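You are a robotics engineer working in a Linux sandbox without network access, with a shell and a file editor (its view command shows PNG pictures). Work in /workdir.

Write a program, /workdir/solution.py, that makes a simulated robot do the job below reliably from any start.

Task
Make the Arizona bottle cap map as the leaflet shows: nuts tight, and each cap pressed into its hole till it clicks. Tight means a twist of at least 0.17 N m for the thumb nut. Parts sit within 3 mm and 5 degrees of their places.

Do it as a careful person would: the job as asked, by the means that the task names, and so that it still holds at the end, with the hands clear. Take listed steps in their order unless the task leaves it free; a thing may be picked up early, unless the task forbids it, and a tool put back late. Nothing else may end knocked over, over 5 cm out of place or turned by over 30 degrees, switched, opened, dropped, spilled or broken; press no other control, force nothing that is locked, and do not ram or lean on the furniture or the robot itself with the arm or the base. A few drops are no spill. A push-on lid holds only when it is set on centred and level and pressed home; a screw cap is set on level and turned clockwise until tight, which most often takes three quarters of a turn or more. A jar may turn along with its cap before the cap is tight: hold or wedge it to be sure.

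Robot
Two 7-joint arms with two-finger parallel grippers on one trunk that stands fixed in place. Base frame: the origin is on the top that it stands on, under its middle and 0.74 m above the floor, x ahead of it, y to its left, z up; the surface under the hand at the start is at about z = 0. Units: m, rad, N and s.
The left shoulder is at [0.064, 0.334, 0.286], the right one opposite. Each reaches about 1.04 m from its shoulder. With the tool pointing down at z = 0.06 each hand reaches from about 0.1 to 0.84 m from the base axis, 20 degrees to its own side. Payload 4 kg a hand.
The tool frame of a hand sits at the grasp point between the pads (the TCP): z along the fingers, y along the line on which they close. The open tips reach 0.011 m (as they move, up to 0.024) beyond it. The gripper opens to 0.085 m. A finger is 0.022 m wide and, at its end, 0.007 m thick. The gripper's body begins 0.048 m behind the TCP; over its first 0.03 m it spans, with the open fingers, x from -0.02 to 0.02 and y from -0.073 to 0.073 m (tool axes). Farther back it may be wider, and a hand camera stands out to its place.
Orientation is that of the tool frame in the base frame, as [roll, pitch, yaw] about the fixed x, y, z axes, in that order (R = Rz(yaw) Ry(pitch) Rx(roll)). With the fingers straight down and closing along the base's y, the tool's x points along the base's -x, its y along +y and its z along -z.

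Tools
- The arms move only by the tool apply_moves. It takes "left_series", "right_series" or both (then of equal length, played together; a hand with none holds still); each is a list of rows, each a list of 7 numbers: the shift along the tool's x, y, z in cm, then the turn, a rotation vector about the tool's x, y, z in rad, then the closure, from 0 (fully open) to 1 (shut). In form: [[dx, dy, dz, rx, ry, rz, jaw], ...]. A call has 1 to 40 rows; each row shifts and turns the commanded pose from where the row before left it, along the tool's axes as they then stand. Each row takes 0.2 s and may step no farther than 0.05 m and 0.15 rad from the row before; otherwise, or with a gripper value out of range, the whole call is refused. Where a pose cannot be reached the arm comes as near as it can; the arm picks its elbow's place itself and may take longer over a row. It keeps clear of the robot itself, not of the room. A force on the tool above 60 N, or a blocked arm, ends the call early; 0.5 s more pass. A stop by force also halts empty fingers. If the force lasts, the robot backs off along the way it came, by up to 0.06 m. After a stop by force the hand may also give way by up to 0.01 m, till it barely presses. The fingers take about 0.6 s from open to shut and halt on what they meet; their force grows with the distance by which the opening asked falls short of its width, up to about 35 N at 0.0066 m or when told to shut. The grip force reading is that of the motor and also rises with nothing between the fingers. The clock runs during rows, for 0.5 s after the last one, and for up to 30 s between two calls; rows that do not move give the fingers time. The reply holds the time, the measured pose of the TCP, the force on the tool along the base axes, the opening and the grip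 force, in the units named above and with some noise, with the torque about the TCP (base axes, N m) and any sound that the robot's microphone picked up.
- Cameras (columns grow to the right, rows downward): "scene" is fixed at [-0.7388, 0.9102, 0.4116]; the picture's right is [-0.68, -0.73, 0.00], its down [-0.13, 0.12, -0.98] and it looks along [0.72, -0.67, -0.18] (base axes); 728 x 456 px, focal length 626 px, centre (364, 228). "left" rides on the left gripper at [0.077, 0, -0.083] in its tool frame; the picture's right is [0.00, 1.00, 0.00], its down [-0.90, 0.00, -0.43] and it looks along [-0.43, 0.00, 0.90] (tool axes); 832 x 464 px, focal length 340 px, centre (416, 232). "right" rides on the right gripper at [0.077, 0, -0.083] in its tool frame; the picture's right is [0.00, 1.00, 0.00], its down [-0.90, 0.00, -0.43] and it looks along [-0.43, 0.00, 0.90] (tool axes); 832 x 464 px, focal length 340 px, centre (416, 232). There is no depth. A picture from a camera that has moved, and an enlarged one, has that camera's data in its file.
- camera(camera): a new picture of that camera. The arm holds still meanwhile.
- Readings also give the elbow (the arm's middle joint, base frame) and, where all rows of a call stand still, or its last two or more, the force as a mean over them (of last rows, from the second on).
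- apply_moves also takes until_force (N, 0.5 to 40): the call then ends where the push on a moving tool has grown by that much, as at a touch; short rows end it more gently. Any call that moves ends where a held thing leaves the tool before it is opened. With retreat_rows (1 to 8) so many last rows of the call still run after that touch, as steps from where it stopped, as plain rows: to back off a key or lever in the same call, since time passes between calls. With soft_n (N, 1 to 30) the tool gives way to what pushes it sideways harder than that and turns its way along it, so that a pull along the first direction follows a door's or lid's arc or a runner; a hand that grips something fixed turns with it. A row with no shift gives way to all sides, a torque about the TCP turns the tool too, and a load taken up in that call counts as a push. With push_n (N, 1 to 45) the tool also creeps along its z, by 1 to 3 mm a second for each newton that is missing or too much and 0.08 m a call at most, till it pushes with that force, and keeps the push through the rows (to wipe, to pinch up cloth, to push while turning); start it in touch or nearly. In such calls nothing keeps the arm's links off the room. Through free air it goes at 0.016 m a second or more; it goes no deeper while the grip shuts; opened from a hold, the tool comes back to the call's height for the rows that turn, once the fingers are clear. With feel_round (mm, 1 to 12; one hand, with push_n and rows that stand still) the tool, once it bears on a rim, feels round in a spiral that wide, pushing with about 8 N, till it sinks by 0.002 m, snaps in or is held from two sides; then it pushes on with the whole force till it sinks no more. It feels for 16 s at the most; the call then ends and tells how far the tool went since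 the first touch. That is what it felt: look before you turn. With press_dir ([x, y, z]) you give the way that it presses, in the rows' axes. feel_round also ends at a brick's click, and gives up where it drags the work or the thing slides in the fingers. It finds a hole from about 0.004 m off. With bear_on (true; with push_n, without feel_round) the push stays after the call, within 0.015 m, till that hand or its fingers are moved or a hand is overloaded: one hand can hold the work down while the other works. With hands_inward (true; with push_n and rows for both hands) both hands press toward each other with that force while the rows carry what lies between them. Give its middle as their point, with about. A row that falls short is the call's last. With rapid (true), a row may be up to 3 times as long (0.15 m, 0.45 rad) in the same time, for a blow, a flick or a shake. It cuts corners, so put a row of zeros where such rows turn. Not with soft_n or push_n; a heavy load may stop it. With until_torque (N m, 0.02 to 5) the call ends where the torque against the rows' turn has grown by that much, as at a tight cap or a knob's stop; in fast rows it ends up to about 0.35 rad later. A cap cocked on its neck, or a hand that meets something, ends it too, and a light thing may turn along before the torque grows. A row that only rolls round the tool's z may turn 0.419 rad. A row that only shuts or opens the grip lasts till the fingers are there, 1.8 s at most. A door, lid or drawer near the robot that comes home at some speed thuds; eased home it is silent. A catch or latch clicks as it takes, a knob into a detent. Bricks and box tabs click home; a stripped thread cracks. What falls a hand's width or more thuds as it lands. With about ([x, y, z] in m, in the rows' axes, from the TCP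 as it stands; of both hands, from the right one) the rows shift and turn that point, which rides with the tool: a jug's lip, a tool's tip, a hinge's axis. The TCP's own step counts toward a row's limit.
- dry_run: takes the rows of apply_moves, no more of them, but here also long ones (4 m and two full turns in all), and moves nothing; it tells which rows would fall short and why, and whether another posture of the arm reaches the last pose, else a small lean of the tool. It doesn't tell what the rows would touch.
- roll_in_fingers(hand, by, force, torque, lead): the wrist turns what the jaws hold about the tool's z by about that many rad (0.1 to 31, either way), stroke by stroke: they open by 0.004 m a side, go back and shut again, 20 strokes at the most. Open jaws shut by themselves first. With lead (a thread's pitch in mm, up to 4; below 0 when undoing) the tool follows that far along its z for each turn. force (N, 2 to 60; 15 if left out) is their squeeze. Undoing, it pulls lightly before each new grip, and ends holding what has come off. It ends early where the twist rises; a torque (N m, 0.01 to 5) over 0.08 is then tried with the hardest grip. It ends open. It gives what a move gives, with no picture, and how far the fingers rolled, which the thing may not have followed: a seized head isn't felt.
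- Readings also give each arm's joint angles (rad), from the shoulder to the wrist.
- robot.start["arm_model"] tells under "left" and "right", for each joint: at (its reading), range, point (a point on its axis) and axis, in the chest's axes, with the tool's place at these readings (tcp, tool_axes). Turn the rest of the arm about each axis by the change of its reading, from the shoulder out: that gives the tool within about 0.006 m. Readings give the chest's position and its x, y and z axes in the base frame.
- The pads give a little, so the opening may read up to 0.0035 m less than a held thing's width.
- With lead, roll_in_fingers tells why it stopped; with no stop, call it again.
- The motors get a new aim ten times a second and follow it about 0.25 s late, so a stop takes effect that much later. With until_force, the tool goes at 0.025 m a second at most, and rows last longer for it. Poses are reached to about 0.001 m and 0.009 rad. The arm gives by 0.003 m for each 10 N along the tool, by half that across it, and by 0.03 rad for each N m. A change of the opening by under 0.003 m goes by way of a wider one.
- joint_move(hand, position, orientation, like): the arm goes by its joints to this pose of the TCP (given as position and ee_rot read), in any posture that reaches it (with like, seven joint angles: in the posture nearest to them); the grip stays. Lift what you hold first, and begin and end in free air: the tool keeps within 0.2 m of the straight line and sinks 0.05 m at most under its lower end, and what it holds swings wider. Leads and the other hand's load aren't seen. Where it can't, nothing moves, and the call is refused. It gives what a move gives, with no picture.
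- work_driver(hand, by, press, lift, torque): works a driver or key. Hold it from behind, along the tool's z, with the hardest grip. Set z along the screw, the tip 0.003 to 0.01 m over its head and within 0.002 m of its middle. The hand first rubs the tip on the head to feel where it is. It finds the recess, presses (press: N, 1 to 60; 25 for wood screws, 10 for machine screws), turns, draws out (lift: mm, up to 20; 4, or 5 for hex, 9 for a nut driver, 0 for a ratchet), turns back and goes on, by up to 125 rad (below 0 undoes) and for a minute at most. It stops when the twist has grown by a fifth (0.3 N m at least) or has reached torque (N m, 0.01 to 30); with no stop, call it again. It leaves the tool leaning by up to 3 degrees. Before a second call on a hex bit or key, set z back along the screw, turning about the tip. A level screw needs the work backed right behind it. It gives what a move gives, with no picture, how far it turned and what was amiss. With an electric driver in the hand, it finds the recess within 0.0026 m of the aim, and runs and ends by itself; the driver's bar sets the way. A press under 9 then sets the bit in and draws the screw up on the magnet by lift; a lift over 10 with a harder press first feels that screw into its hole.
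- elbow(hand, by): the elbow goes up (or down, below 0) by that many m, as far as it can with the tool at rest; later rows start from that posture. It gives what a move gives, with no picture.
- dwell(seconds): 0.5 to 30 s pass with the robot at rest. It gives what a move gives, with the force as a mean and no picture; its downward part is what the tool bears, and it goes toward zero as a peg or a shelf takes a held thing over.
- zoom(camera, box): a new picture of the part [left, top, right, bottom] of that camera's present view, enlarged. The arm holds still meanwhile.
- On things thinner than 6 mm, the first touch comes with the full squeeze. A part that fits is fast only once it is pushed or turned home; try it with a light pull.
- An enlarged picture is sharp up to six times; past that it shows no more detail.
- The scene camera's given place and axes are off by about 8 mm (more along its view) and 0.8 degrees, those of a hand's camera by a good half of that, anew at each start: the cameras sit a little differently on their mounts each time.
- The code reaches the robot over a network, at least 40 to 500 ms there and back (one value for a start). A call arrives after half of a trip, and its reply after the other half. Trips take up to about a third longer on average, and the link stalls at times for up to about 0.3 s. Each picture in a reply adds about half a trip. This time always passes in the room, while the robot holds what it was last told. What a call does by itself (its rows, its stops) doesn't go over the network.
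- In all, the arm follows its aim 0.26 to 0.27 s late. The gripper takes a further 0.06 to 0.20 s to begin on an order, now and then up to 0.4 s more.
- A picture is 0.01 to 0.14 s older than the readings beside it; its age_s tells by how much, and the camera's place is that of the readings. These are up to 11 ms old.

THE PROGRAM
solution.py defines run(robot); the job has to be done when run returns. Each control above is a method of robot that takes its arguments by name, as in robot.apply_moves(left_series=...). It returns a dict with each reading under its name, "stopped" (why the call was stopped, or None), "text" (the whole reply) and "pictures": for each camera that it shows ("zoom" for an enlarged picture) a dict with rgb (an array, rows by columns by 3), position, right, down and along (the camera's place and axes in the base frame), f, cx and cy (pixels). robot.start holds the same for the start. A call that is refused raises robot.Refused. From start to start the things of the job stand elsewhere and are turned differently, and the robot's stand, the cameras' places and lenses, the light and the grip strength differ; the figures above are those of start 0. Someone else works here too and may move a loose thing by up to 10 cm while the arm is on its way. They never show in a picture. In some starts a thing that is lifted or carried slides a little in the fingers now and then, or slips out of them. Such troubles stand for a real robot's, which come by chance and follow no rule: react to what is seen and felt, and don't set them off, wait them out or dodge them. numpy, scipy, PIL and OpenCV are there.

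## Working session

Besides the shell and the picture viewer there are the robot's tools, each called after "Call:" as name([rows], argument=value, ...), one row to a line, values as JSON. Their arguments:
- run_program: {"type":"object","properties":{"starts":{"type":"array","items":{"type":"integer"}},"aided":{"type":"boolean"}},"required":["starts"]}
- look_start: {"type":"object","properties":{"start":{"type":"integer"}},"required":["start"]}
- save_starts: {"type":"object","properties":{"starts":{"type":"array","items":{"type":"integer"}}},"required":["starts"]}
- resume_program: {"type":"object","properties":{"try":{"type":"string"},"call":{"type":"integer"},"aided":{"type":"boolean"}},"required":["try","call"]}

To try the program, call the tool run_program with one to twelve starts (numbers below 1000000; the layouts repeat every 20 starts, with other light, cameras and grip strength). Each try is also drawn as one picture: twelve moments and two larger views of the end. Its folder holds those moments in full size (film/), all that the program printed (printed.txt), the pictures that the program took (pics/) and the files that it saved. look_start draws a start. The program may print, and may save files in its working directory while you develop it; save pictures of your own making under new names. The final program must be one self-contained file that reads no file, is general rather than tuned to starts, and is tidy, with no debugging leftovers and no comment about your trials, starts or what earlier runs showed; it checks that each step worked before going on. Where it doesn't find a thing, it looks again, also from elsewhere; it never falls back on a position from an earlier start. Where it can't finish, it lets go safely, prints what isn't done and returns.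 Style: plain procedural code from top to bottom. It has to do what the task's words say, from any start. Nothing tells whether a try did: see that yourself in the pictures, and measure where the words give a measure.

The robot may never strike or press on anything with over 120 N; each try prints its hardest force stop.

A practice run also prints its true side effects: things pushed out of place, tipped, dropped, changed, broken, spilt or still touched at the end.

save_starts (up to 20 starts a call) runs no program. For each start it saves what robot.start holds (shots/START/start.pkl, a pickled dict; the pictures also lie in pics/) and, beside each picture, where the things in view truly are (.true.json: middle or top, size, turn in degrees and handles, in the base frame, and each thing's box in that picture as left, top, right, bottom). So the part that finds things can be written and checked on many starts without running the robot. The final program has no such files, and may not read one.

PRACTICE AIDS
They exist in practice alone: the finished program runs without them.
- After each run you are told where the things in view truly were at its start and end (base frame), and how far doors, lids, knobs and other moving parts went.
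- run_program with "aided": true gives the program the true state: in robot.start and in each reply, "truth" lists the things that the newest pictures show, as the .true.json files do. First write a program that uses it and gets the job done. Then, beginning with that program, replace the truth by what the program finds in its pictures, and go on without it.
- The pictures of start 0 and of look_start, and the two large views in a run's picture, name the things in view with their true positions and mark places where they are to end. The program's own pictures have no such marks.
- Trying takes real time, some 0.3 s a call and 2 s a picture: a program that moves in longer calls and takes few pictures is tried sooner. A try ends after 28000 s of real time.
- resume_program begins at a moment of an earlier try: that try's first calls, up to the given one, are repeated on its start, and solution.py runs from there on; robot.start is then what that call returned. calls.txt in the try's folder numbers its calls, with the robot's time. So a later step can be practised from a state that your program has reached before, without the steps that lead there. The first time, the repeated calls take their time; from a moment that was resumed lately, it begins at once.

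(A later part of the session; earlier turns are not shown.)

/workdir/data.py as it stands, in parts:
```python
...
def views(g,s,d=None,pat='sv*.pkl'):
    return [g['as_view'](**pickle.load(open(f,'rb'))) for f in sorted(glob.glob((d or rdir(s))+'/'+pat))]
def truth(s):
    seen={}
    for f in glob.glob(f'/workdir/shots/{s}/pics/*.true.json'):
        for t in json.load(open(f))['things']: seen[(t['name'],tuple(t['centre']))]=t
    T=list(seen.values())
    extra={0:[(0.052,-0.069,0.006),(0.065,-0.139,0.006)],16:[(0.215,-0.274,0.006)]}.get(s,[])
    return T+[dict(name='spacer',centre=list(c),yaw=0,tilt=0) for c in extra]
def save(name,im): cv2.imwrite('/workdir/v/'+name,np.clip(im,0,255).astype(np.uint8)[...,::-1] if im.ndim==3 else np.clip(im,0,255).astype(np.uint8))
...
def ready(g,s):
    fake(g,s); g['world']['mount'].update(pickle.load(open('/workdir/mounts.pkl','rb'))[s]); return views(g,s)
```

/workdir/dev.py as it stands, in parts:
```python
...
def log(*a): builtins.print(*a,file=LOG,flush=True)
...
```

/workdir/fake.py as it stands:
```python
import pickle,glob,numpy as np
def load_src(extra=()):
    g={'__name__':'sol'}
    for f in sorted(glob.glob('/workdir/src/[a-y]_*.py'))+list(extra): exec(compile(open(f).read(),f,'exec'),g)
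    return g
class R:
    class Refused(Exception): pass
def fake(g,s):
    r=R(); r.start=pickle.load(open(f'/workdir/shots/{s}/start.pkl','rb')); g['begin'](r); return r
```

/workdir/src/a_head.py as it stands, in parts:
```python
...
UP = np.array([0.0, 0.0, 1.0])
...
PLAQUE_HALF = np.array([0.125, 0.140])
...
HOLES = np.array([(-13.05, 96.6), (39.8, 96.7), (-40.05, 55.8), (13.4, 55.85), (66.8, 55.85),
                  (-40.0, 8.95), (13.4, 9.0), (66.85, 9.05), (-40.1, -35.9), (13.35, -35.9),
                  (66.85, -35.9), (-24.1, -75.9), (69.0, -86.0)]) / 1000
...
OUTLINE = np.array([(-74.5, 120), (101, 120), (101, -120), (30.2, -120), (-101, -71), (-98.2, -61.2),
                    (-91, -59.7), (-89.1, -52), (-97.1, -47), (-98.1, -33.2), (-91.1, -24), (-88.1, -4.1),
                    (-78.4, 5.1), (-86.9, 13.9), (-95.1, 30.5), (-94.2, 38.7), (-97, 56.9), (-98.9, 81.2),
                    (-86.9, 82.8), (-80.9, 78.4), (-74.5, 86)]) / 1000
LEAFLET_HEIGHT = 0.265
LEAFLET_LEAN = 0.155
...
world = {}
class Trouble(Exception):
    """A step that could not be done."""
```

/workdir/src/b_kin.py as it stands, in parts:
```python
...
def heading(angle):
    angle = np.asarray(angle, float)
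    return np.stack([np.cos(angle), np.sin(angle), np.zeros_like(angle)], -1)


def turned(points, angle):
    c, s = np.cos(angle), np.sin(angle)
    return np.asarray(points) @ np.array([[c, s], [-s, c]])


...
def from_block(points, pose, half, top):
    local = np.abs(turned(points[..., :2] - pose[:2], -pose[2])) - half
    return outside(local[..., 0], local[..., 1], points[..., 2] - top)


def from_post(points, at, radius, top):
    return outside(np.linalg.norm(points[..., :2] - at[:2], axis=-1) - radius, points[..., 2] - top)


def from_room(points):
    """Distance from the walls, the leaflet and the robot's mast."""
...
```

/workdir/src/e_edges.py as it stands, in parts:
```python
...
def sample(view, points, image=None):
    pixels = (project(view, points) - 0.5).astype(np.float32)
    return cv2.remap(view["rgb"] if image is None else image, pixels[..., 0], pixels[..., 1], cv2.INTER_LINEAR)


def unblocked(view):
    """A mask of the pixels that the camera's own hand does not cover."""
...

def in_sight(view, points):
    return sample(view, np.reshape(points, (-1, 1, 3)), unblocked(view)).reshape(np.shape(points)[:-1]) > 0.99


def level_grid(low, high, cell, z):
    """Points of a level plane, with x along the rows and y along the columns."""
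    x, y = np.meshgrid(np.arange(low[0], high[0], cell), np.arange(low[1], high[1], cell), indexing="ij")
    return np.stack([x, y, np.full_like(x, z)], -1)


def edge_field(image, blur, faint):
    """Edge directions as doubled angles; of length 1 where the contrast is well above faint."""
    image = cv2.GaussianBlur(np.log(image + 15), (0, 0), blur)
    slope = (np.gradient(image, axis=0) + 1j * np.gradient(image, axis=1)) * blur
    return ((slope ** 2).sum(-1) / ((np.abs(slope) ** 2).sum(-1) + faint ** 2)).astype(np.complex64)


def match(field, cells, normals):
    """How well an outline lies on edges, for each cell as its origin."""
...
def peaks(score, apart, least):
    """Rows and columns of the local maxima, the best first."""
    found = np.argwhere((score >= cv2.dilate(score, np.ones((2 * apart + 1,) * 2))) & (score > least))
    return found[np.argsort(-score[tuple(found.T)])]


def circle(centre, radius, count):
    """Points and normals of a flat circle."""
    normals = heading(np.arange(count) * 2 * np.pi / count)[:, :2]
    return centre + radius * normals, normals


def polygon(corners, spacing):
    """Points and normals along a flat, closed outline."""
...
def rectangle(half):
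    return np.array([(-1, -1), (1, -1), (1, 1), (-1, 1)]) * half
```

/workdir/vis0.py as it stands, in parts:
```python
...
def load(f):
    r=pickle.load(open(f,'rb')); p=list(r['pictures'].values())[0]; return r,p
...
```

View /workdir/v/a.png

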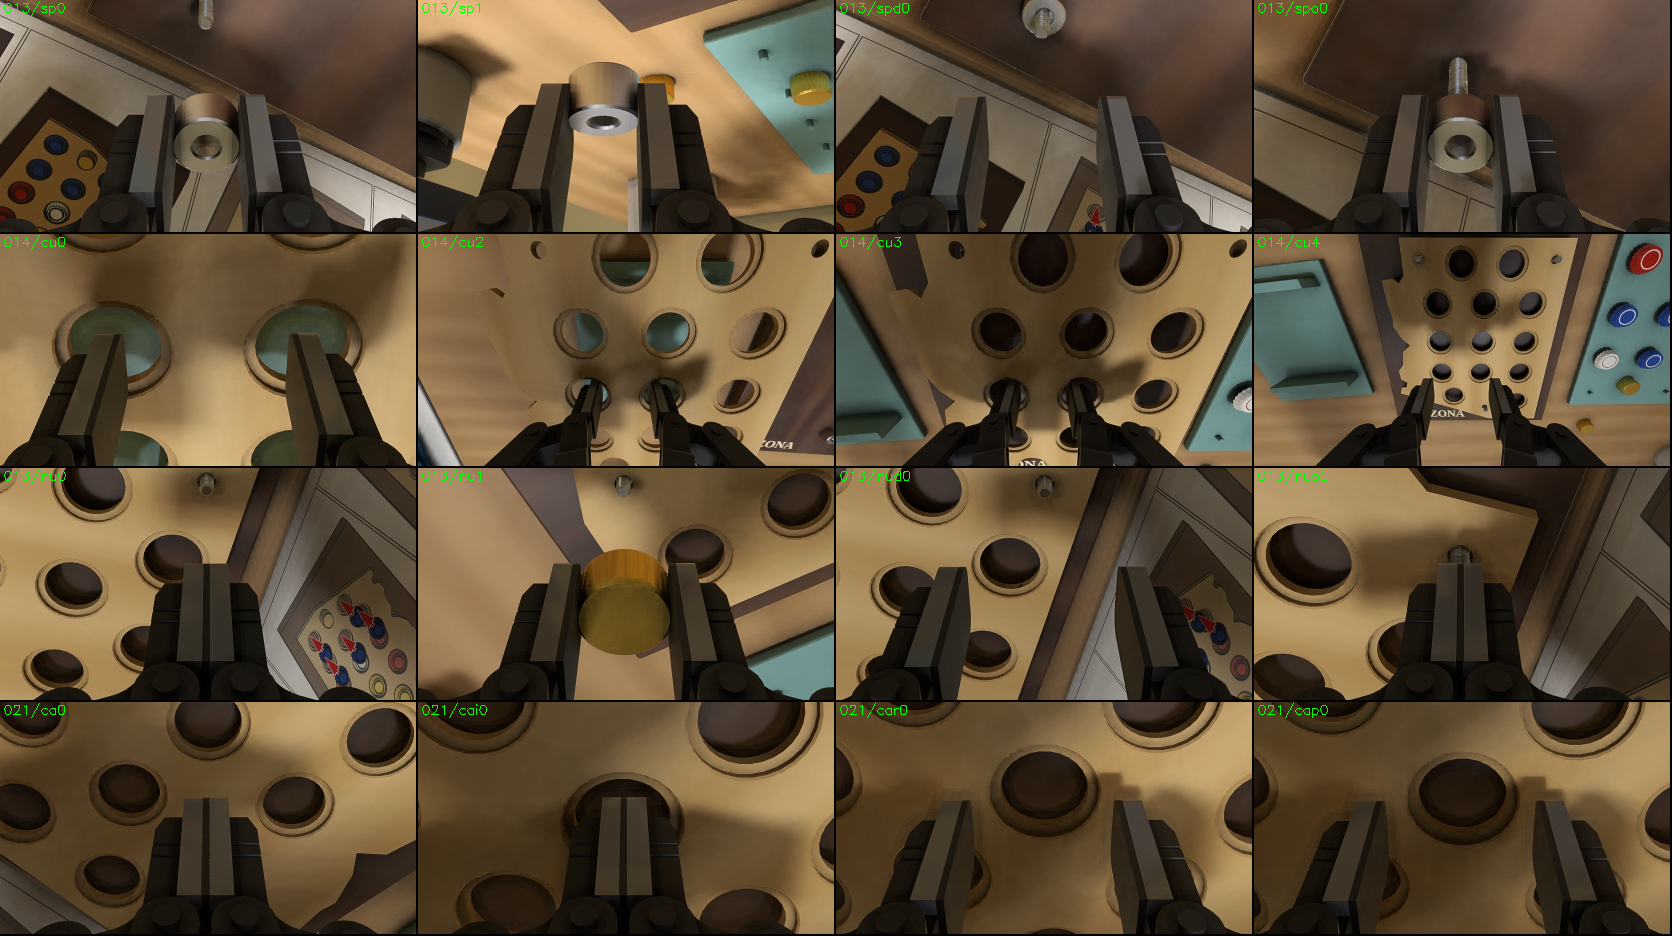

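```bash
cd /workdir && cat >> src/e_edges.py <<'E'
def level_field(views, grid, blur, faint=0.02):
    """The edges on a level plane, as a mean over the views that see each point."""
    total, count = 0, 0
    for view in views:
        free = cv2.erode(sample(view, grid, unblocked(view)), np.ones((5, 5)))
        total = total + edge_field(sample(view, grid), blur, faint) * free
        count = count + free
    return total / np.maximum(count, 1)


def search_outline(views, outline, z, low, high, yaws, cell=0.003):
    """The pose and the score at which a flat outline best lies on the edges within an area."""
    points, normals = outline
    grid = level_grid(low, high, cell, z)
    field = level_field(views, grid, 1.0)
    best = (None, -1.0)
    for yaw in yaws:
        score = match(field, turned(points, yaw) / cell, turned(normals, yaw))
        if score.max() > best[1]:
            best = (np.array([*grid.reshape(-1, 3)[score.argmax(), :2], yaw]), score.max())
    return best


E
cat > t7.py <<'E'
from data import *
import time
g=load_src();globals().update(g)
for s in range(20):
    V=ready(g,s);T=truth(s);t0=time.time()
    pl=[t for t in T if 'plaque' in t['name']][0];cu=[t for t in T if 'cutout' in t['name']][0];wc=[t for t in T if 'white' in t['name']][0]['centre']
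    lo,hi=(0,-0.6),(0.7,0.7)
    P,a=search_outline(V,polygon(rectangle(PLAQUE_HALF),0.003),0.02,lo,hi,np.radians(np.arange(-180,0,1.5)))
    Tr,b=search_outline(V,polygon(rectangle(np.array([.123,.15])),0.003),0.01,lo,hi,np.radians(np.arange(-90,90,1.5)))
    o=[polygon(OUTLINE,0.003)]+[circle(h,0.0134,16) for h in HOLES]
    C,c=search_outline(V,[np.vstack(x) for x in zip(*o)],0.042,lo,hi,np.radians(np.arange(-180,180,2)))
    f=lambda P,t:np.r_[(P[:2]-t['centre'][:2])*1000,np.degrees(P[2])-t['yaw']].round(1)
    print(s,'pl',f(P,pl),'%.2f'%a,'cu',f(C,cu),'%.2f'%c,'tray',((Tr[:2]-wc[:2])*1000).round(),np.degrees(Tr[2]).round(1),'%.2f'%b,'%.1fs'%(time.time()-t0))
E
python3 t7.py
```

```text
0 pl [ 0. -3.  1.] 0.85 cu [ 0. -1.  1.] 0.84 tray [  31. -127.] 0.0 0.94 3.3s
1 pl [ 2.   1.  -0.5] 0.81 cu [-1.  1. -1.] 0.78 tray [  32. -123.] 0.0 0.94 3.3s
2 pl [-1.  -1.   0.5] 0.83 cu [-1.  0.  1.] 0.82 tray [  33. -124.] 0.0 0.87 3.1s
3 pl [-1.   3.  -0.5] 0.88 cu [1. 2. 0.] 0.76 tray [  33. -123.] 0.0 0.88 3.2s
4 pl [5. 1. 0.] 0.79 cu [ 0.  0. -1.] 0.80 tray [  32. -126.] 0.0 0.92 3.2s
5 pl [2. 4. 1.] 0.89 cu [-2.  3. -1.] 0.79 tray [  32. -123.] 0.0 0.94 3.3s
6 pl [ 0. -3. -0.] 0.84 cu [1. 1. 0.] 0.74 tray [  33. -122.] 0.0 0.92 3.2s
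7 pl [ 2.  -3.   0.5] 0.86 cu [-1.  0.  0.] 0.84 tray [  32. -124.] 0.0 0.93 3.2s
8 pl [0. 2. 0.] 0.92 cu [0. 0. 1.] 0.85 tray [  32. -123.] 0.0 0.93 3.5s
9 pl [-1. -2.  0.] 0.83 cu [-2. -1. -1.] 0.83 tray [  31. -127.] 0.0 0.94 3.3s
10 pl [-1.  -5.  -0.5] 0.84 cu [-2.  1.  0.] 0.75 tray [  32. -123.] 0.0 0.93 3.2s
11 pl [   3.   -4. -180.] 0.82 cu [ 0.  0. -1.] 0.81 tray [  30. -123.] 0.0 0.92 3.2s
12 pl [ 3. -1. -0.] 0.88 cu [-2.  0.  1.] 0.86 tray [  32. -125.] 0.0 0.92 3.3s
13 pl [3. 2. 0.] 0.89 cu [-1.  0.  0.] 0.81 tray [  32. -123.] 0.0 0.94 3.3s
14 pl [-2.  3.  0.] 0.90 cu [-1.  3. -1.] 0.81 tray [  33. -124.] 0.0 0.93 3.3s
15 pl [1. 1. 0.] 0.82 cu [ 1.  0. -1.] 0.69 tray [  33. -122.] 0.0 0.90 3.2s
16 pl [1. 0. 0.] 0.89 cu [ 1.  2. -1.] 0.74 tray [  33. -125.] 0.0 0.90 3.3s
17 pl [  -2.   -4. -179.] 0.81 cu [1. 0. 0.] 0.76 tray [  30. -124.] 0.0 0.88 3.3s
18 pl [   0.     3.  -179.5] 0.86 cu [0. 0. 1.] 0.83 tray [  33. -123.] 0.0 0.93 3.4s
19 pl [ 4.  4. -1.] 0.81 cu [0. 1. 0.] 0.83 tray [  32. -123.] 0.0 0.92 3.3s
```

```bash
cd /workdir && cat > t8.py <<'E'
from data import *
g=load_src();globals().update(g)
ims=[]
for s in (0,11,12):
    V=ready(g,s)
    G=level_grid((-0.1,-0.7),(0.85,0.65),0.002,0)
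    F=level_field(V,G,1.5)
    im=0;n=0
    for v in V:
        m=sample(v,G,unblocked(v))[...,None]; im=im+sample(v,G)*m; n=n+m
    ims+=[(im/np.maximum(n,1))[::-1,::-1]*1.2,np.dstack([np.maximum(F.real,0),np.maximum(-F.real,0),abs(F.imag)])[::-1,::-1]*255]
save('a.png',grid(ims,2))
E
python3 t8.py
```

```text
(no output)
```

View /workdir/v/a.png

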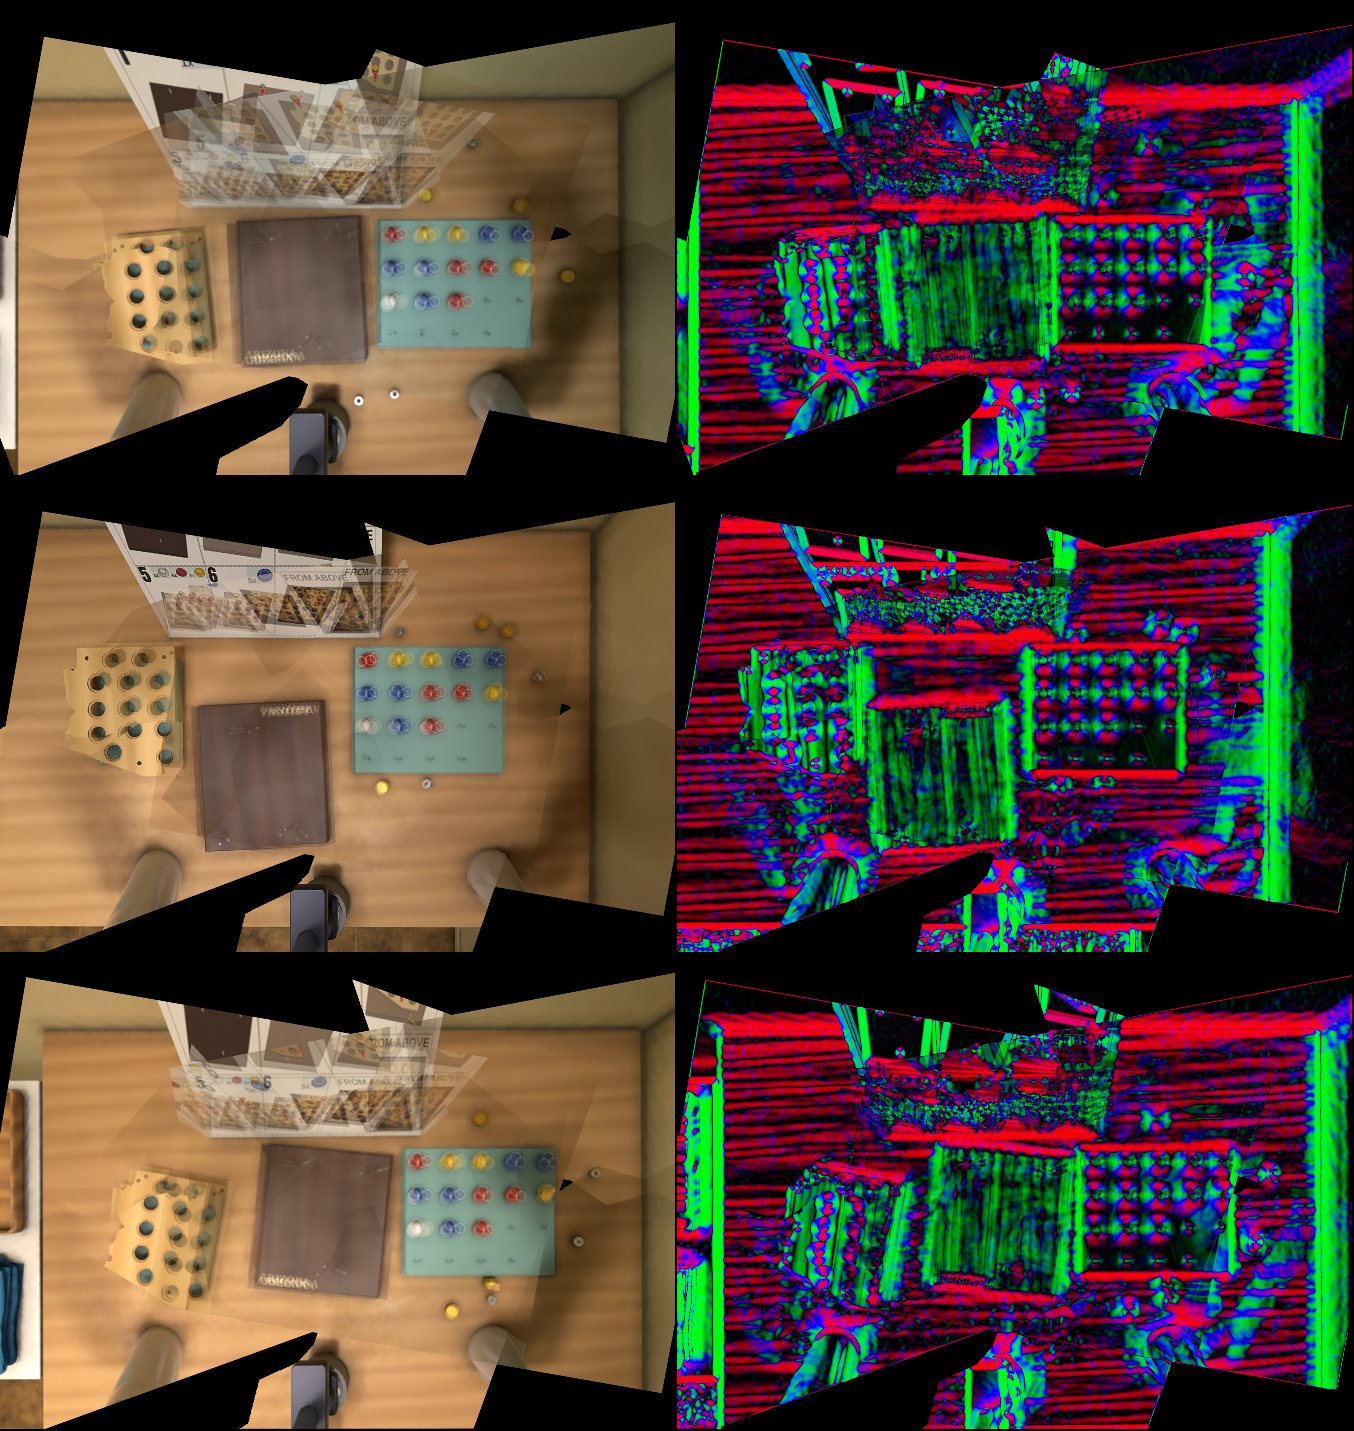

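```bash
cd /workdir && cat > src/g_room.py <<'E'
# ---------------------------------------------------------------- the room

def colour_steps(views, lines, across):
    """For each line of points, the change in log colour across it and where that was seen, per view."""
    steps, seen = [], []
    for view in views:
        near, far = (sample(view, lines + sign * across) for sign in (-1, 1))
        steps.append(np.log((far + 15) / (near + 15)))
        seen.append((sample(view, lines - across, unblocked(view)) * sample(view, lines + across, unblocked(view))) > 0.99)
    return np.concatenate(steps, 1), np.concatenate(seen, 1)


def paper_edge(views, lines, inward):
    """The line with white paper most plainly on its inner side, and its score."""
    steps, seen = colour_steps(views, lines, 0.004 * inward)
    score = (np.tanh(2 * steps[..., 2]) * seen).sum(1) / (seen.sum(1) + 0.3 * lines.shape[1])
    return score.argmax(), score.max()


def find_leaflet(views):
    """The middle and turn of the leaflet's foot, and half its width."""
    feet = level_grid((0.33, -0.2), (0.7, 0.35), np.array([0.003, 0.025]), 0).reshape(-1, 1, 3)
    along = np.linspace(-0.17, 0.17, 24)[:, None]
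    yaws = np.radians(np.arange(-20, 21))
    found = [paper_edge(views, feet + along * heading(yaw + np.pi / 2), heading(yaw)) for yaw in yaws]
    best = int(np.argmax([score for _, score in found]))
    foot, yaw = feet[found[best][0], 0], yaws[best]
    slope = np.linspace(0, 0.35, 24)[:, None] * (LEAFLET_LEAN * heading(yaw) + LEAFLET_HEIGHT * UP)
    reach, ends = np.arange(0.12, 0.34, 0.002), []
    for outward in (heading(yaw + np.pi / 2), heading(yaw - np.pi / 2)):
        i, _ = paper_edge(views, foot + reach[:, None, None] * outward + slope, -outward)
        ends.append(foot + reach[i] * outward)
    if found[best][1] < 0.3:
        raise Trouble("the leaflet is not in sight")
    return np.array([*np.mean(ends, 0)[:2], yaw]), np.linalg.norm(ends[0] - ends[1]) / 2 + 0.003


def find_wall(views, lines, outward):
    """The line at which the red of the table top most plainly ends."""
    steps, seen = colour_steps(views, lines, 0.006 * outward)
    score = (np.tanh(8 * (steps[..., 1] - steps[..., 0])) * seen).sum(1) / (seen.sum(1) + 0.3 * lines.shape[1])
    return lines[score.argmax(), 0] @ np.abs(outward), score.max()


def find_room(views):
    world["leaflet"] = find_leaflet(views)
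    foot, half = world["leaflet"]
    side, a = find_wall(views, level_grid((0.1, -0.8), (0.6, -0.44), np.array([0.015, 0.003]), 0).transpose(1, 0, 2), heading(-np.pi / 2))
    back, b = find_wall(views, level_grid((0.6, side + 0.03), (0.9, foot[1] - half - 0.1), np.array([0.003, 0.005]), 0), heading(0))
    world.update({"side wall": side, "back wall": back})
    return a, b


E
sed -i 's/    x, y = np.meshgrid(np.arange(low\[0\], high\[0\], cell), np.arange(low\[1\], high\[1\], cell), indexing="ij")/    x, y = np.meshgrid(*map(np.arange, low, high, np.broadcast_to(cell, 2)), indexing="ij")/' src/e_edges.py
cat > t9.py <<'E'
from data import *
import time
g=load_src();globals().update(g);ims=[]
for s in range(20):
    V=ready(g,s);T=truth(s);t0=time.time();wc=np.array([t for t in T if 'white' in t['name']][0]['centre'])
    r=find_room(V);w=world;f,h=w['leaflet']
    print(s,np.round(r,2),'walls',round(w['back wall'],3),round(w['side wall'],3),'rel',round(w['back wall']-wc[0],3),round(w['side wall']-wc[1],3),'leaflet',f[:2],np.degrees(f[2]).round(),round(h,3),'rel',f[:2]-wc[:2],'%.1fs'%(time.time()-t0))
E
python3 t9.py
```

```text
0 [0.6  0.65] walls 0.648 -0.59 rel 0.397 -0.459 leaflet [0.4325 0.053 ] -1.0 0.215 rel [0.1815 0.184 ] 2.2s
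1 [0.55 0.67] walls 0.693 -0.53 rel 0.392 -0.449 leaflet [0.4825 0.103 ] 1.0 0.215 rel [0.1815 0.184 ] 2.2s
2 [0.59 0.54] walls 0.741 -0.578 rel 0.39 -0.447 leaflet [0.528 0.05 ] 0.0 0.214 rel [0.177 0.181] 2.1s
3 [0.55 0.48] walls 0.747 -0.539 rel 0.396 -0.458 leaflet [0.543 0.172] 0.0 0.161 rel [0.192 0.253] 2.1s
4 [0.57 0.65] walls 0.693 -0.536 rel 0.392 -0.455 leaflet [0.4804 0.103 ] 1.0 0.215 rel [0.1794 0.184 ] 2.1s
5 [0.56 0.65] walls 0.699 -0.536 rel 0.398 -0.455 leaflet [0.4866 0.068 ] 1.0 0.215 rel [0.1856 0.149 ] 2.1s
6 [0.61 0.6 ] walls 0.738 -0.623 rel 0.387 -0.442 leaflet [0.5275 0.001 ] 1.0 0.213 rel [0.1765 0.182 ] 2.1s
7 [0.6  0.62] walls 0.693 -0.578 rel 0.392 -0.447 leaflet [0.477 0.049] 0.0 0.215 rel [0.176 0.18 ] 2.0s
8 [0.55 0.63] walls 0.696 -0.542 rel 0.395 -0.461 leaflet [0.48  0.099] 0.0 0.217 rel [0.179 0.18 ] 2.1s
9 [0.6 0.7] walls 0.645 -0.59 rel 0.394 -0.459 leaflet [0.435 0.043] 0.0 0.215 rel [0.184 0.174] 2.1s
10 [0.56 0.67] walls 0.693 -0.53 rel 0.392 -0.449 leaflet [0.474 0.1  ] 0.0 0.215 rel [0.173 0.181] 2.1s
11 [0.56 0.45] walls 0.738 -0.53 rel 0.387 -0.449 leaflet [0.528 0.1  ] 0.0 0.215 rel [0.177 0.181] 2.1s
12 [0.58 0.62] walls 0.696 -0.632 rel 0.395 -0.451 leaflet [0.4827 0.016 ] 1.0 0.215 rel [0.1817 0.197 ] 2.1s
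13 [0.56 0.66] walls 0.693 -0.533 rel 0.392 -0.452 leaflet [0.48  0.101] 0.0 0.216 rel [0.179 0.182] 2.0s
14 [0.61 0.51] walls 0.747 -0.587 rel 0.396 -0.456 leaflet [0.531 0.05 ] 0.0 0.216 rel [0.18  0.181] 2.2s
15 [0.61 0.59] walls 0.738 -0.626 rel 0.387 -0.445 leaflet [ 0.528 -0.   ] 0.0 0.216 rel [0.177 0.181] 2.3s
16 [0.55 0.4 ] walls 0.741 -0.482 rel 0.39 -0.451 leaflet [0.528 0.151] 0.0 0.217 rel [0.177 0.182] 2.3s
17 [0.61 0.57] walls 0.735 -0.578 rel 0.384 -0.447 leaflet [0.525 0.048] 0.0 0.213 rel [0.174 0.179] 2.2s
18 [0.57 0.43] walls 0.747 -0.536 rel 0.396 -0.455 leaflet [0.5334 0.086 ] 1.0 0.215 rel [0.1824 0.167 ] 2.2s
19 [0.56 0.65] walls 0.702 -0.539 rel 0.401 -0.458 leaflet [0.48  0.101] 0.0 0.217 rel [0.179 0.182] 2.1s
```

```bash
cd /workdir && cat > src/g_room.py <<'E'
# ---------------------------------------------------------------- the room

def step_score(views, lines, across, weights):
    """For each line of points, how plainly a weighted sum of the log colours rises across it."""
    total, count = 0, 0
    for view in views:
        near, far = (np.log(sample(view, lines + sign * across) + 15) @ weights for sign in (-1, 1))
        seen = in_sight(view, lines - across) & in_sight(view, lines + across)
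        total, count = total + (np.tanh(far - near) * seen).sum(1), count + seen.sum(1)
    return total / (count + 0.3 * lines.shape[1])


def find_leaflet(views):
    """The middle and the turn of the leaflet's foot, where its white paper begins."""
    paper = np.array([0, 0, 2.0])
    feet = level_grid((0.33, -0.2), (0.7, 0.35), (0.003, 0.025), 0).reshape(-1, 1, 3)
    along = np.linspace(-0.17, 0.17, 24)[:, None]
    yaws = np.radians(np.arange(-20, 21))
    score = np.array([step_score(views, feet + along * heading(yaw + np.pi / 2), 0.004 * heading(yaw), paper) for yaw in yaws])
    if score.max() < 0.3:
        raise Trouble("the leaflet is not in sight")
    turn, place = np.unravel_index(score.argmax(), score.shape)
    ahead, left = heading(yaws[turn]), heading(yaws[turn] + np.pi / 2)
    feet = feet[place] + np.arange(-0.2, 0.2, 0.002)[:, None, None] * left
    slope = np.linspace(0, 0.35, 24)[:, None] * (LEAFLET_LEAN * ahead + LEAFLET_HEIGHT * UP)
    score = sum(step_score(views, feet + sign * LEAFLET_HALF * left + slope, -sign * 0.004 * left, paper) for sign in (-1, 1))
    return np.array([*feet[score.argmax(), 0, :2], yaws[turn]])


def find_wall(views, lines, outward):
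    """Of several lines, the one where the red of the table top most plainly ends."""
    score = step_score(views, lines, 0.006 * outward, np.array([-8.0, 8.0, 0]))
    if score.max() < 0.2:
        raise Trouble("the edge of the table is not in sight")
    return lines[score.argmax(), 0] - 0.005 * outward


def find_room(views):
    foot = find_leaflet(views)
    side = find_wall(views, level_grid((0.1, -0.8), (0.6, -0.42), (0.015, 0.003), 0).transpose(1, 0, 2), heading(-np.pi / 2))[1]
    back = find_wall(views, level_grid((0.58, side + 0.03), (0.9, foot[1] - LEAFLET_HALF - 0.1), (0.003, 0.005), 0), heading(0))[0]
    world.update({"leaflet": (foot, LEAFLET_HALF + 0.002), "side wall": side, "back wall": back})


E
sed -i 's/^LEAFLET_HEIGHT = 0.265/LEAFLET_HALF = 0.213\nLEAFLET_HEIGHT = 0.265/' src/a_head.py
sed -i 's/^def in_sight(view, points):/def in_sight(view, points):\n    shape = np.shape(points)[:-1]/; s/    return sample(view, np.reshape(points, (-1, 1, 3)), unblocked(view)).reshape(np.shape(points)\[:-1\]) > 0.99/    return sample(view, np.reshape(points, (-1, shape[-1] if shape else 1, 3)), unblocked(view)).reshape(shape) > 0.99/' src/e_edges.py
sed -i 's/np.round(r,2),//' t9.py; python3 t9.py
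```

```text
0 walls 0.644 -0.585 rel 0.393 -0.454 leaflet [0.4325 0.053 ] -1.0 0.215 rel [0.1815 0.184 ] 2.9s
1 walls 0.689 -0.525 rel 0.388 -0.444 leaflet [0.4825 0.103 ] 1.0 0.215 rel [0.1815 0.184 ] 2.2s
2 walls 0.734 -0.573 rel 0.383 -0.442 leaflet [0.528 0.051] 0.0 0.215 rel [0.177 0.182] 2.0s
3 walls 0.743 -0.534 rel 0.392 -0.453 leaflet [0.543 0.116] 0.0 0.215 rel [0.192 0.197] 2.1s
4 walls 0.689 -0.531 rel 0.388 -0.45 leaflet [0.4804 0.103 ] 1.0 0.215 rel [0.1794 0.184 ] 2.4s
5 walls 0.695 -0.531 rel 0.394 -0.45 leaflet [0.4866 0.068 ] 1.0 0.215 rel [0.1856 0.149 ] 2.2s
6 walls 0.731 -0.618 rel 0.38 -0.437 leaflet [0.5275 0.003 ] 1.0 0.215 rel [0.1765 0.184 ] 2.2s
7 walls 0.686 -0.573 rel 0.385 -0.442 leaflet [0.477 0.051] 0.0 0.215 rel [0.176 0.182] 2.2s
8 walls 0.692 -0.537 rel 0.391 -0.456 leaflet [0.48  0.099] 0.0 0.215 rel [0.179 0.18 ] 2.2s
9 walls 0.641 -0.585 rel 0.39 -0.454 leaflet [0.435 0.043] 0.0 0.215 rel [0.184 0.174] 2.3s
10 walls 0.689 -0.525 rel 0.388 -0.444 leaflet [0.474 0.1  ] 0.0 0.215 rel [0.173 0.181] 2.3s
11 walls 0.734 -0.525 rel 0.383 -0.444 leaflet [0.528 0.1  ] 0.0 0.215 rel [0.177 0.181] 2.5s
12 walls 0.692 -0.627 rel 0.391 -0.446 leaflet [0.4827 0.016 ] 1.0 0.215 rel [0.1817 0.197 ] 2.3s
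13 walls 0.689 -0.528 rel 0.388 -0.447 leaflet [0.48 0.1 ] 0.0 0.215 rel [0.179 0.181] 2.3s
14 walls 0.743 -0.582 rel 0.392 -0.451 leaflet [0.531 0.051] 0.0 0.215 rel [0.18  0.182] 2.5s
15 walls 0.734 -0.621 rel 0.383 -0.44 leaflet [ 0.528 -0.001] 0.0 0.215 rel [0.177 0.18 ] 2.2s
16 walls 0.731 -0.477 rel 0.38 -0.446 leaflet [0.528 0.149] 0.0 0.215 rel [0.177 0.18 ] 2.1s
17 walls 0.731 -0.573 rel 0.38 -0.442 leaflet [0.525 0.05 ] 0.0 0.215 rel [0.174 0.181] 2.1s
18 walls 0.743 -0.531 rel 0.392 -0.45 leaflet [0.5334 0.086 ] 1.0 0.215 rel [0.1824 0.167 ] 2.2s
19 walls 0.695 -0.534 rel 0.394 -0.453 leaflet [0.48  0.101] 0.0 0.215 rel [0.179 0.182] 2.2s
```

```bash
cd /workdir && cat > t10.py <<'E'
from data import *
import time
g=load_src();globals().update(g)
S={}
for s in range(20):
    V=ready(g,s);find_room(V)
    lo,hi=(0,-0.6),(0.7,0.7)
    P,a=search_outline(V,polygon(rectangle(PLAQUE_HALF),0.003),0.02,lo,hi,np.radians(np.arange(-180,0,1.5)))
    Tr,b=search_outline(V,polygon(rectangle(np.array([.123,.15])),0.003),0.01,lo,hi,np.radians(np.arange(-90,90,1.5)))
    o=[polygon(OUTLINE,0.003)]+[circle(h,0.0134,16) for h in HOLES]
    C,c=search_outline(V,[np.vstack(x) for x in zip(*o)],0.042,lo,hi,np.radians(np.arange(-180,180,2)))
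    world['blocks']={'plaque':(P,PLAQUE_HALF,0.02),'tray':(Tr,np.array([.123,.15]),0.01),'cutout':(C,np.array([.101,.12]),.044)}
    S[s]={k:world[k] for k in('mount','leaflet','side wall','back wall','blocks')}
pickle.dump(S,open('scenes.pkl','wb'))
E
python3 t10.py
cat >> data.py <<'E'
def scene(g,s):
    fake(g,s); g['world'].update(pickle.load(open('/workdir/scenes.pkl','rb'))[s]); return views(g,s)
E
cat > src/h_parts.py <<'E'
# ---------------------------------------------------------------- loose parts

def support(points):
    """The height of what lies under points."""
    height = np.zeros(np.shape(points)[:-1])
    for pose, half, top in world["blocks"].values():
        inside = (np.abs(turned(points[..., :2] - pose[:2], -pose[2])) < half).all(-1)
        height = np.where(inside, np.maximum(height, top), height)
    return height


def hidden(view, points):
    """Whether the room or the robot's stand lies between the camera and points."""
    blocked = False
    for t in np.linspace(0, 0.85, 12) ** 1.5:
        way = points + t * (view["at"] - points)
        gaps = [from_room(way)] + [from_post(way, base, 0.05, 0.36) for base in world["bases"].values()]
        blocked = blocked | (np.minimum.reduce(gaps) < 0.004)
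    return blocked


def odd_spots(views, low, high, cell=0.002):
    """A grid over the surfaces, and how much the colour at each point stands out from its surroundings."""
    grid = level_grid(low, high, cell, 0)
    grid[..., 2] = cv2.GaussianBlur(support(grid), (0, 0), 3) + 0.009
    total, count = 0, 0
    for view in views:
        logs = np.log(sample(view, grid) + 15)
        tones = np.dstack([logs[..., 1] - logs[..., 0], 0.6 * (logs[..., 1] - logs[..., 2]), 0.25 * logs[..., 1] - 1.1])
        usual = cv2.medianBlur(np.clip(128 + 160 * tones, 0, 255).astype(np.uint8), 25)
        odd = np.minimum(np.linalg.norm(tones - (usual - 127.5) / 160, axis=-1), 0.25)
        seen = cv2.resize(np.float32(~hidden(view, grid[::4, ::4])), odd.shape[::-1]) * sample(view, grid, unblocked(view))
        seen = cv2.erode(seen, np.ones((7, 7)))
        total = total + seen * cv2.GaussianBlur(cv2.morphologyEx(cv2.GaussianBlur(odd, (0, 0), 1), cv2.MORPH_OPEN, np.ones((5, 5))), (0, 0), 2)
        count = count + seen
    return grid, total / np.maximum(count, 1)


E
cat > t11.py <<'E'
from data import *
import time
g=load_src();globals().update(g);ims=[]
for s in range(20):
    V=scene(g,s);T=truth(s);t0=time.time()
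    G,S=odd_spots(V,(-0.05,-0.65),(0.75,0.3))
    caps=np.array([t['centre'][:2] for t in T if 'cap' in t['name']]);P=np.array([t['centre'][:2] for t in T if t['name'] in('spacer','thumb nut')])
    o=[];f=[]
    for at in peaks(S,5,0.02):
        p=G[tuple(at)]
        if np.linalg.norm(caps-p[:2],axis=1).min()<0.022 or from_block(p*[1,1,0],*world['blocks']['cutout'])<0.01: continue
        d=np.linalg.norm(P-p[:2],axis=1).min()
        if d<0.013:o.append('%.2f/%.0f'%(S[tuple(at)],d*1000))
        else:f.append('%.2f(%.2f,%.2f)'%(S[tuple(at)],*p[:2]))
    print(s,len(P),*o,'|',*f[:4],'%.1f'%(time.time()-t0))
    if s in(0,6,7,17,12,8): ims.append(S[::-1,::-1]*1200)
save('a.png',grid(ims,3))
E
python3 t11.py
```

```text
0 6 0.25/4 0.25/3 0.24/0 0.20/1 0.18/1 0.16/3 | 0.24(0.40,-0.12) 0.24(0.32,-0.37) 0.24(0.25,-0.19) 0.23(0.32,-0.13) 0.4
1 6 0.25/2 0.25/1 0.24/2 0.15/3 0.15/1 0.14/1 | 0.25(0.43,-0.33) 0.25(0.43,-0.27) 0.24(0.37,-0.08) 0.24(0.45,-0.07) 0.4
2 6 0.25/2 0.24/3 0.24/1 0.19/2 0.18/2 0.15/2 | 0.25(0.48,-0.32) 0.25(0.48,-0.38) 0.24(0.41,-0.13) 0.24(0.42,-0.19) 0.4
3 6 0.25/2 0.25/2 0.23/1 0.18/0 0.14/1 0.12/2 | 0.25(0.48,-0.27) 0.25(0.48,-0.33) 0.24(0.41,-0.08) 0.24(0.42,-0.14) 0.3
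4 6 0.25/1 0.25/1 0.24/1 0.14/2 0.13/2 0.10/2 | 0.25(0.43,-0.27) 0.25(0.36,-0.08) 0.25(0.43,-0.33) 0.24(0.45,-0.07) 0.3
5 6 0.25/1 0.25/2 0.23/1 0.20/2 0.15/3 0.15/1 | 0.25(0.43,-0.27) 0.25(0.43,-0.33) 0.24(0.37,-0.08) 0.24(0.45,-0.06) 0.3
6 6 0.25/6 0.24/1 0.24/5 0.19/7 0.16/1 0.13/4 | 0.25(0.42,-0.24) 0.24(0.48,-0.36) 0.24(0.42,-0.18) 0.24(0.48,-0.42) 0.4
7 6 0.24/1 0.20/0 0.19/1 0.18/1 0.15/3 0.13/1 | 0.25(0.43,-0.32) 0.24(0.43,-0.38) 0.24(0.45,-0.12) 0.23(0.37,-0.19) 0.3
8 6 0.25/1 0.24/1 0.23/3 0.21/3 0.19/1 0.16/2 | 0.25(0.43,-0.27) 0.24(0.43,-0.33) 0.24(0.36,-0.08) 0.24(0.45,-0.06) 0.3
9 6 0.25/3 0.22/1 0.21/1 0.18/1 0.17/2 0.16/4 | 0.25(0.38,-0.32) 0.24(0.38,-0.38) 0.24(0.40,-0.12) 0.24(0.25,-0.19) 0.3
10 6 0.25/1 0.25/1 0.25/2 0.21/1 0.15/3 0.14/2 | 0.25(0.43,-0.26) 0.25(0.43,-0.33) 0.24(0.36,-0.08) 0.24(0.37,-0.14) 0.3
11 6 0.24/0 0.24/2 0.24/1 0.16/0 0.15/3 0.14/1 | 0.24(0.48,-0.27) 0.24(0.48,-0.33) 0.24(0.41,-0.14) 0.24(0.41,-0.08) 0.3
12 6 0.25/2 0.25/1 0.23/4 0.20/1 0.18/2 0.15/2 | 0.24(0.43,-0.37) 0.24(0.45,-0.16) 0.24(0.37,-0.18) 0.24(0.37,-0.24) 0.3
13 6 0.25/3 0.24/1 0.22/2 0.21/0 0.17/2 0.16/1 | 0.25(0.43,-0.27) 0.25(0.43,-0.33) 0.24(0.37,-0.08) 0.24(0.45,-0.07) 0.3
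14 6 0.25/2 0.25/3 0.24/1 0.21/4 0.15/5 0.15/1 | 0.25(0.48,-0.32) 0.24(0.41,-0.13) 0.24(0.48,-0.38) 0.24(0.42,-0.19) 0.3
15 6 0.24/1 0.24/1 0.22/2 0.19/6 0.16/3 0.14/3 | 0.25(0.48,-0.36) 0.24(0.48,-0.42) 0.24(0.42,-0.24) 0.24(0.42,-0.18) 0.3
16 6 0.24/1 0.24/2 0.24/2 0.15/3 0.12/1 0.10/3 | 0.25(0.48,-0.22) 0.25(0.48,-0.28) 0.24(0.42,-0.03) 0.23(0.35,-0.09) 0.3
17 6 0.25/3 0.24/1 0.20/4 0.15/2 0.13/3 0.12/3 | 0.25(0.48,-0.32) 0.24(0.48,-0.38) 0.24(0.35,-0.19) 0.24(0.41,-0.13) 0.4
18 6 0.25/2 0.25/1 0.25/0 0.20/3 0.14/1 0.14/1 | 0.25(0.48,-0.27) 0.24(0.41,-0.08) 0.24(0.41,-0.14) 0.24(0.48,-0.33) 0.3
19 6 0.25/4 0.25/2 0.24/4 0.17/3 0.16/1 0.14/3 | 0.25(0.43,-0.33) 0.25(0.43,-0.27) 0.24(0.45,-0.06) 0.24(0.37,-0.08) 0.4
```

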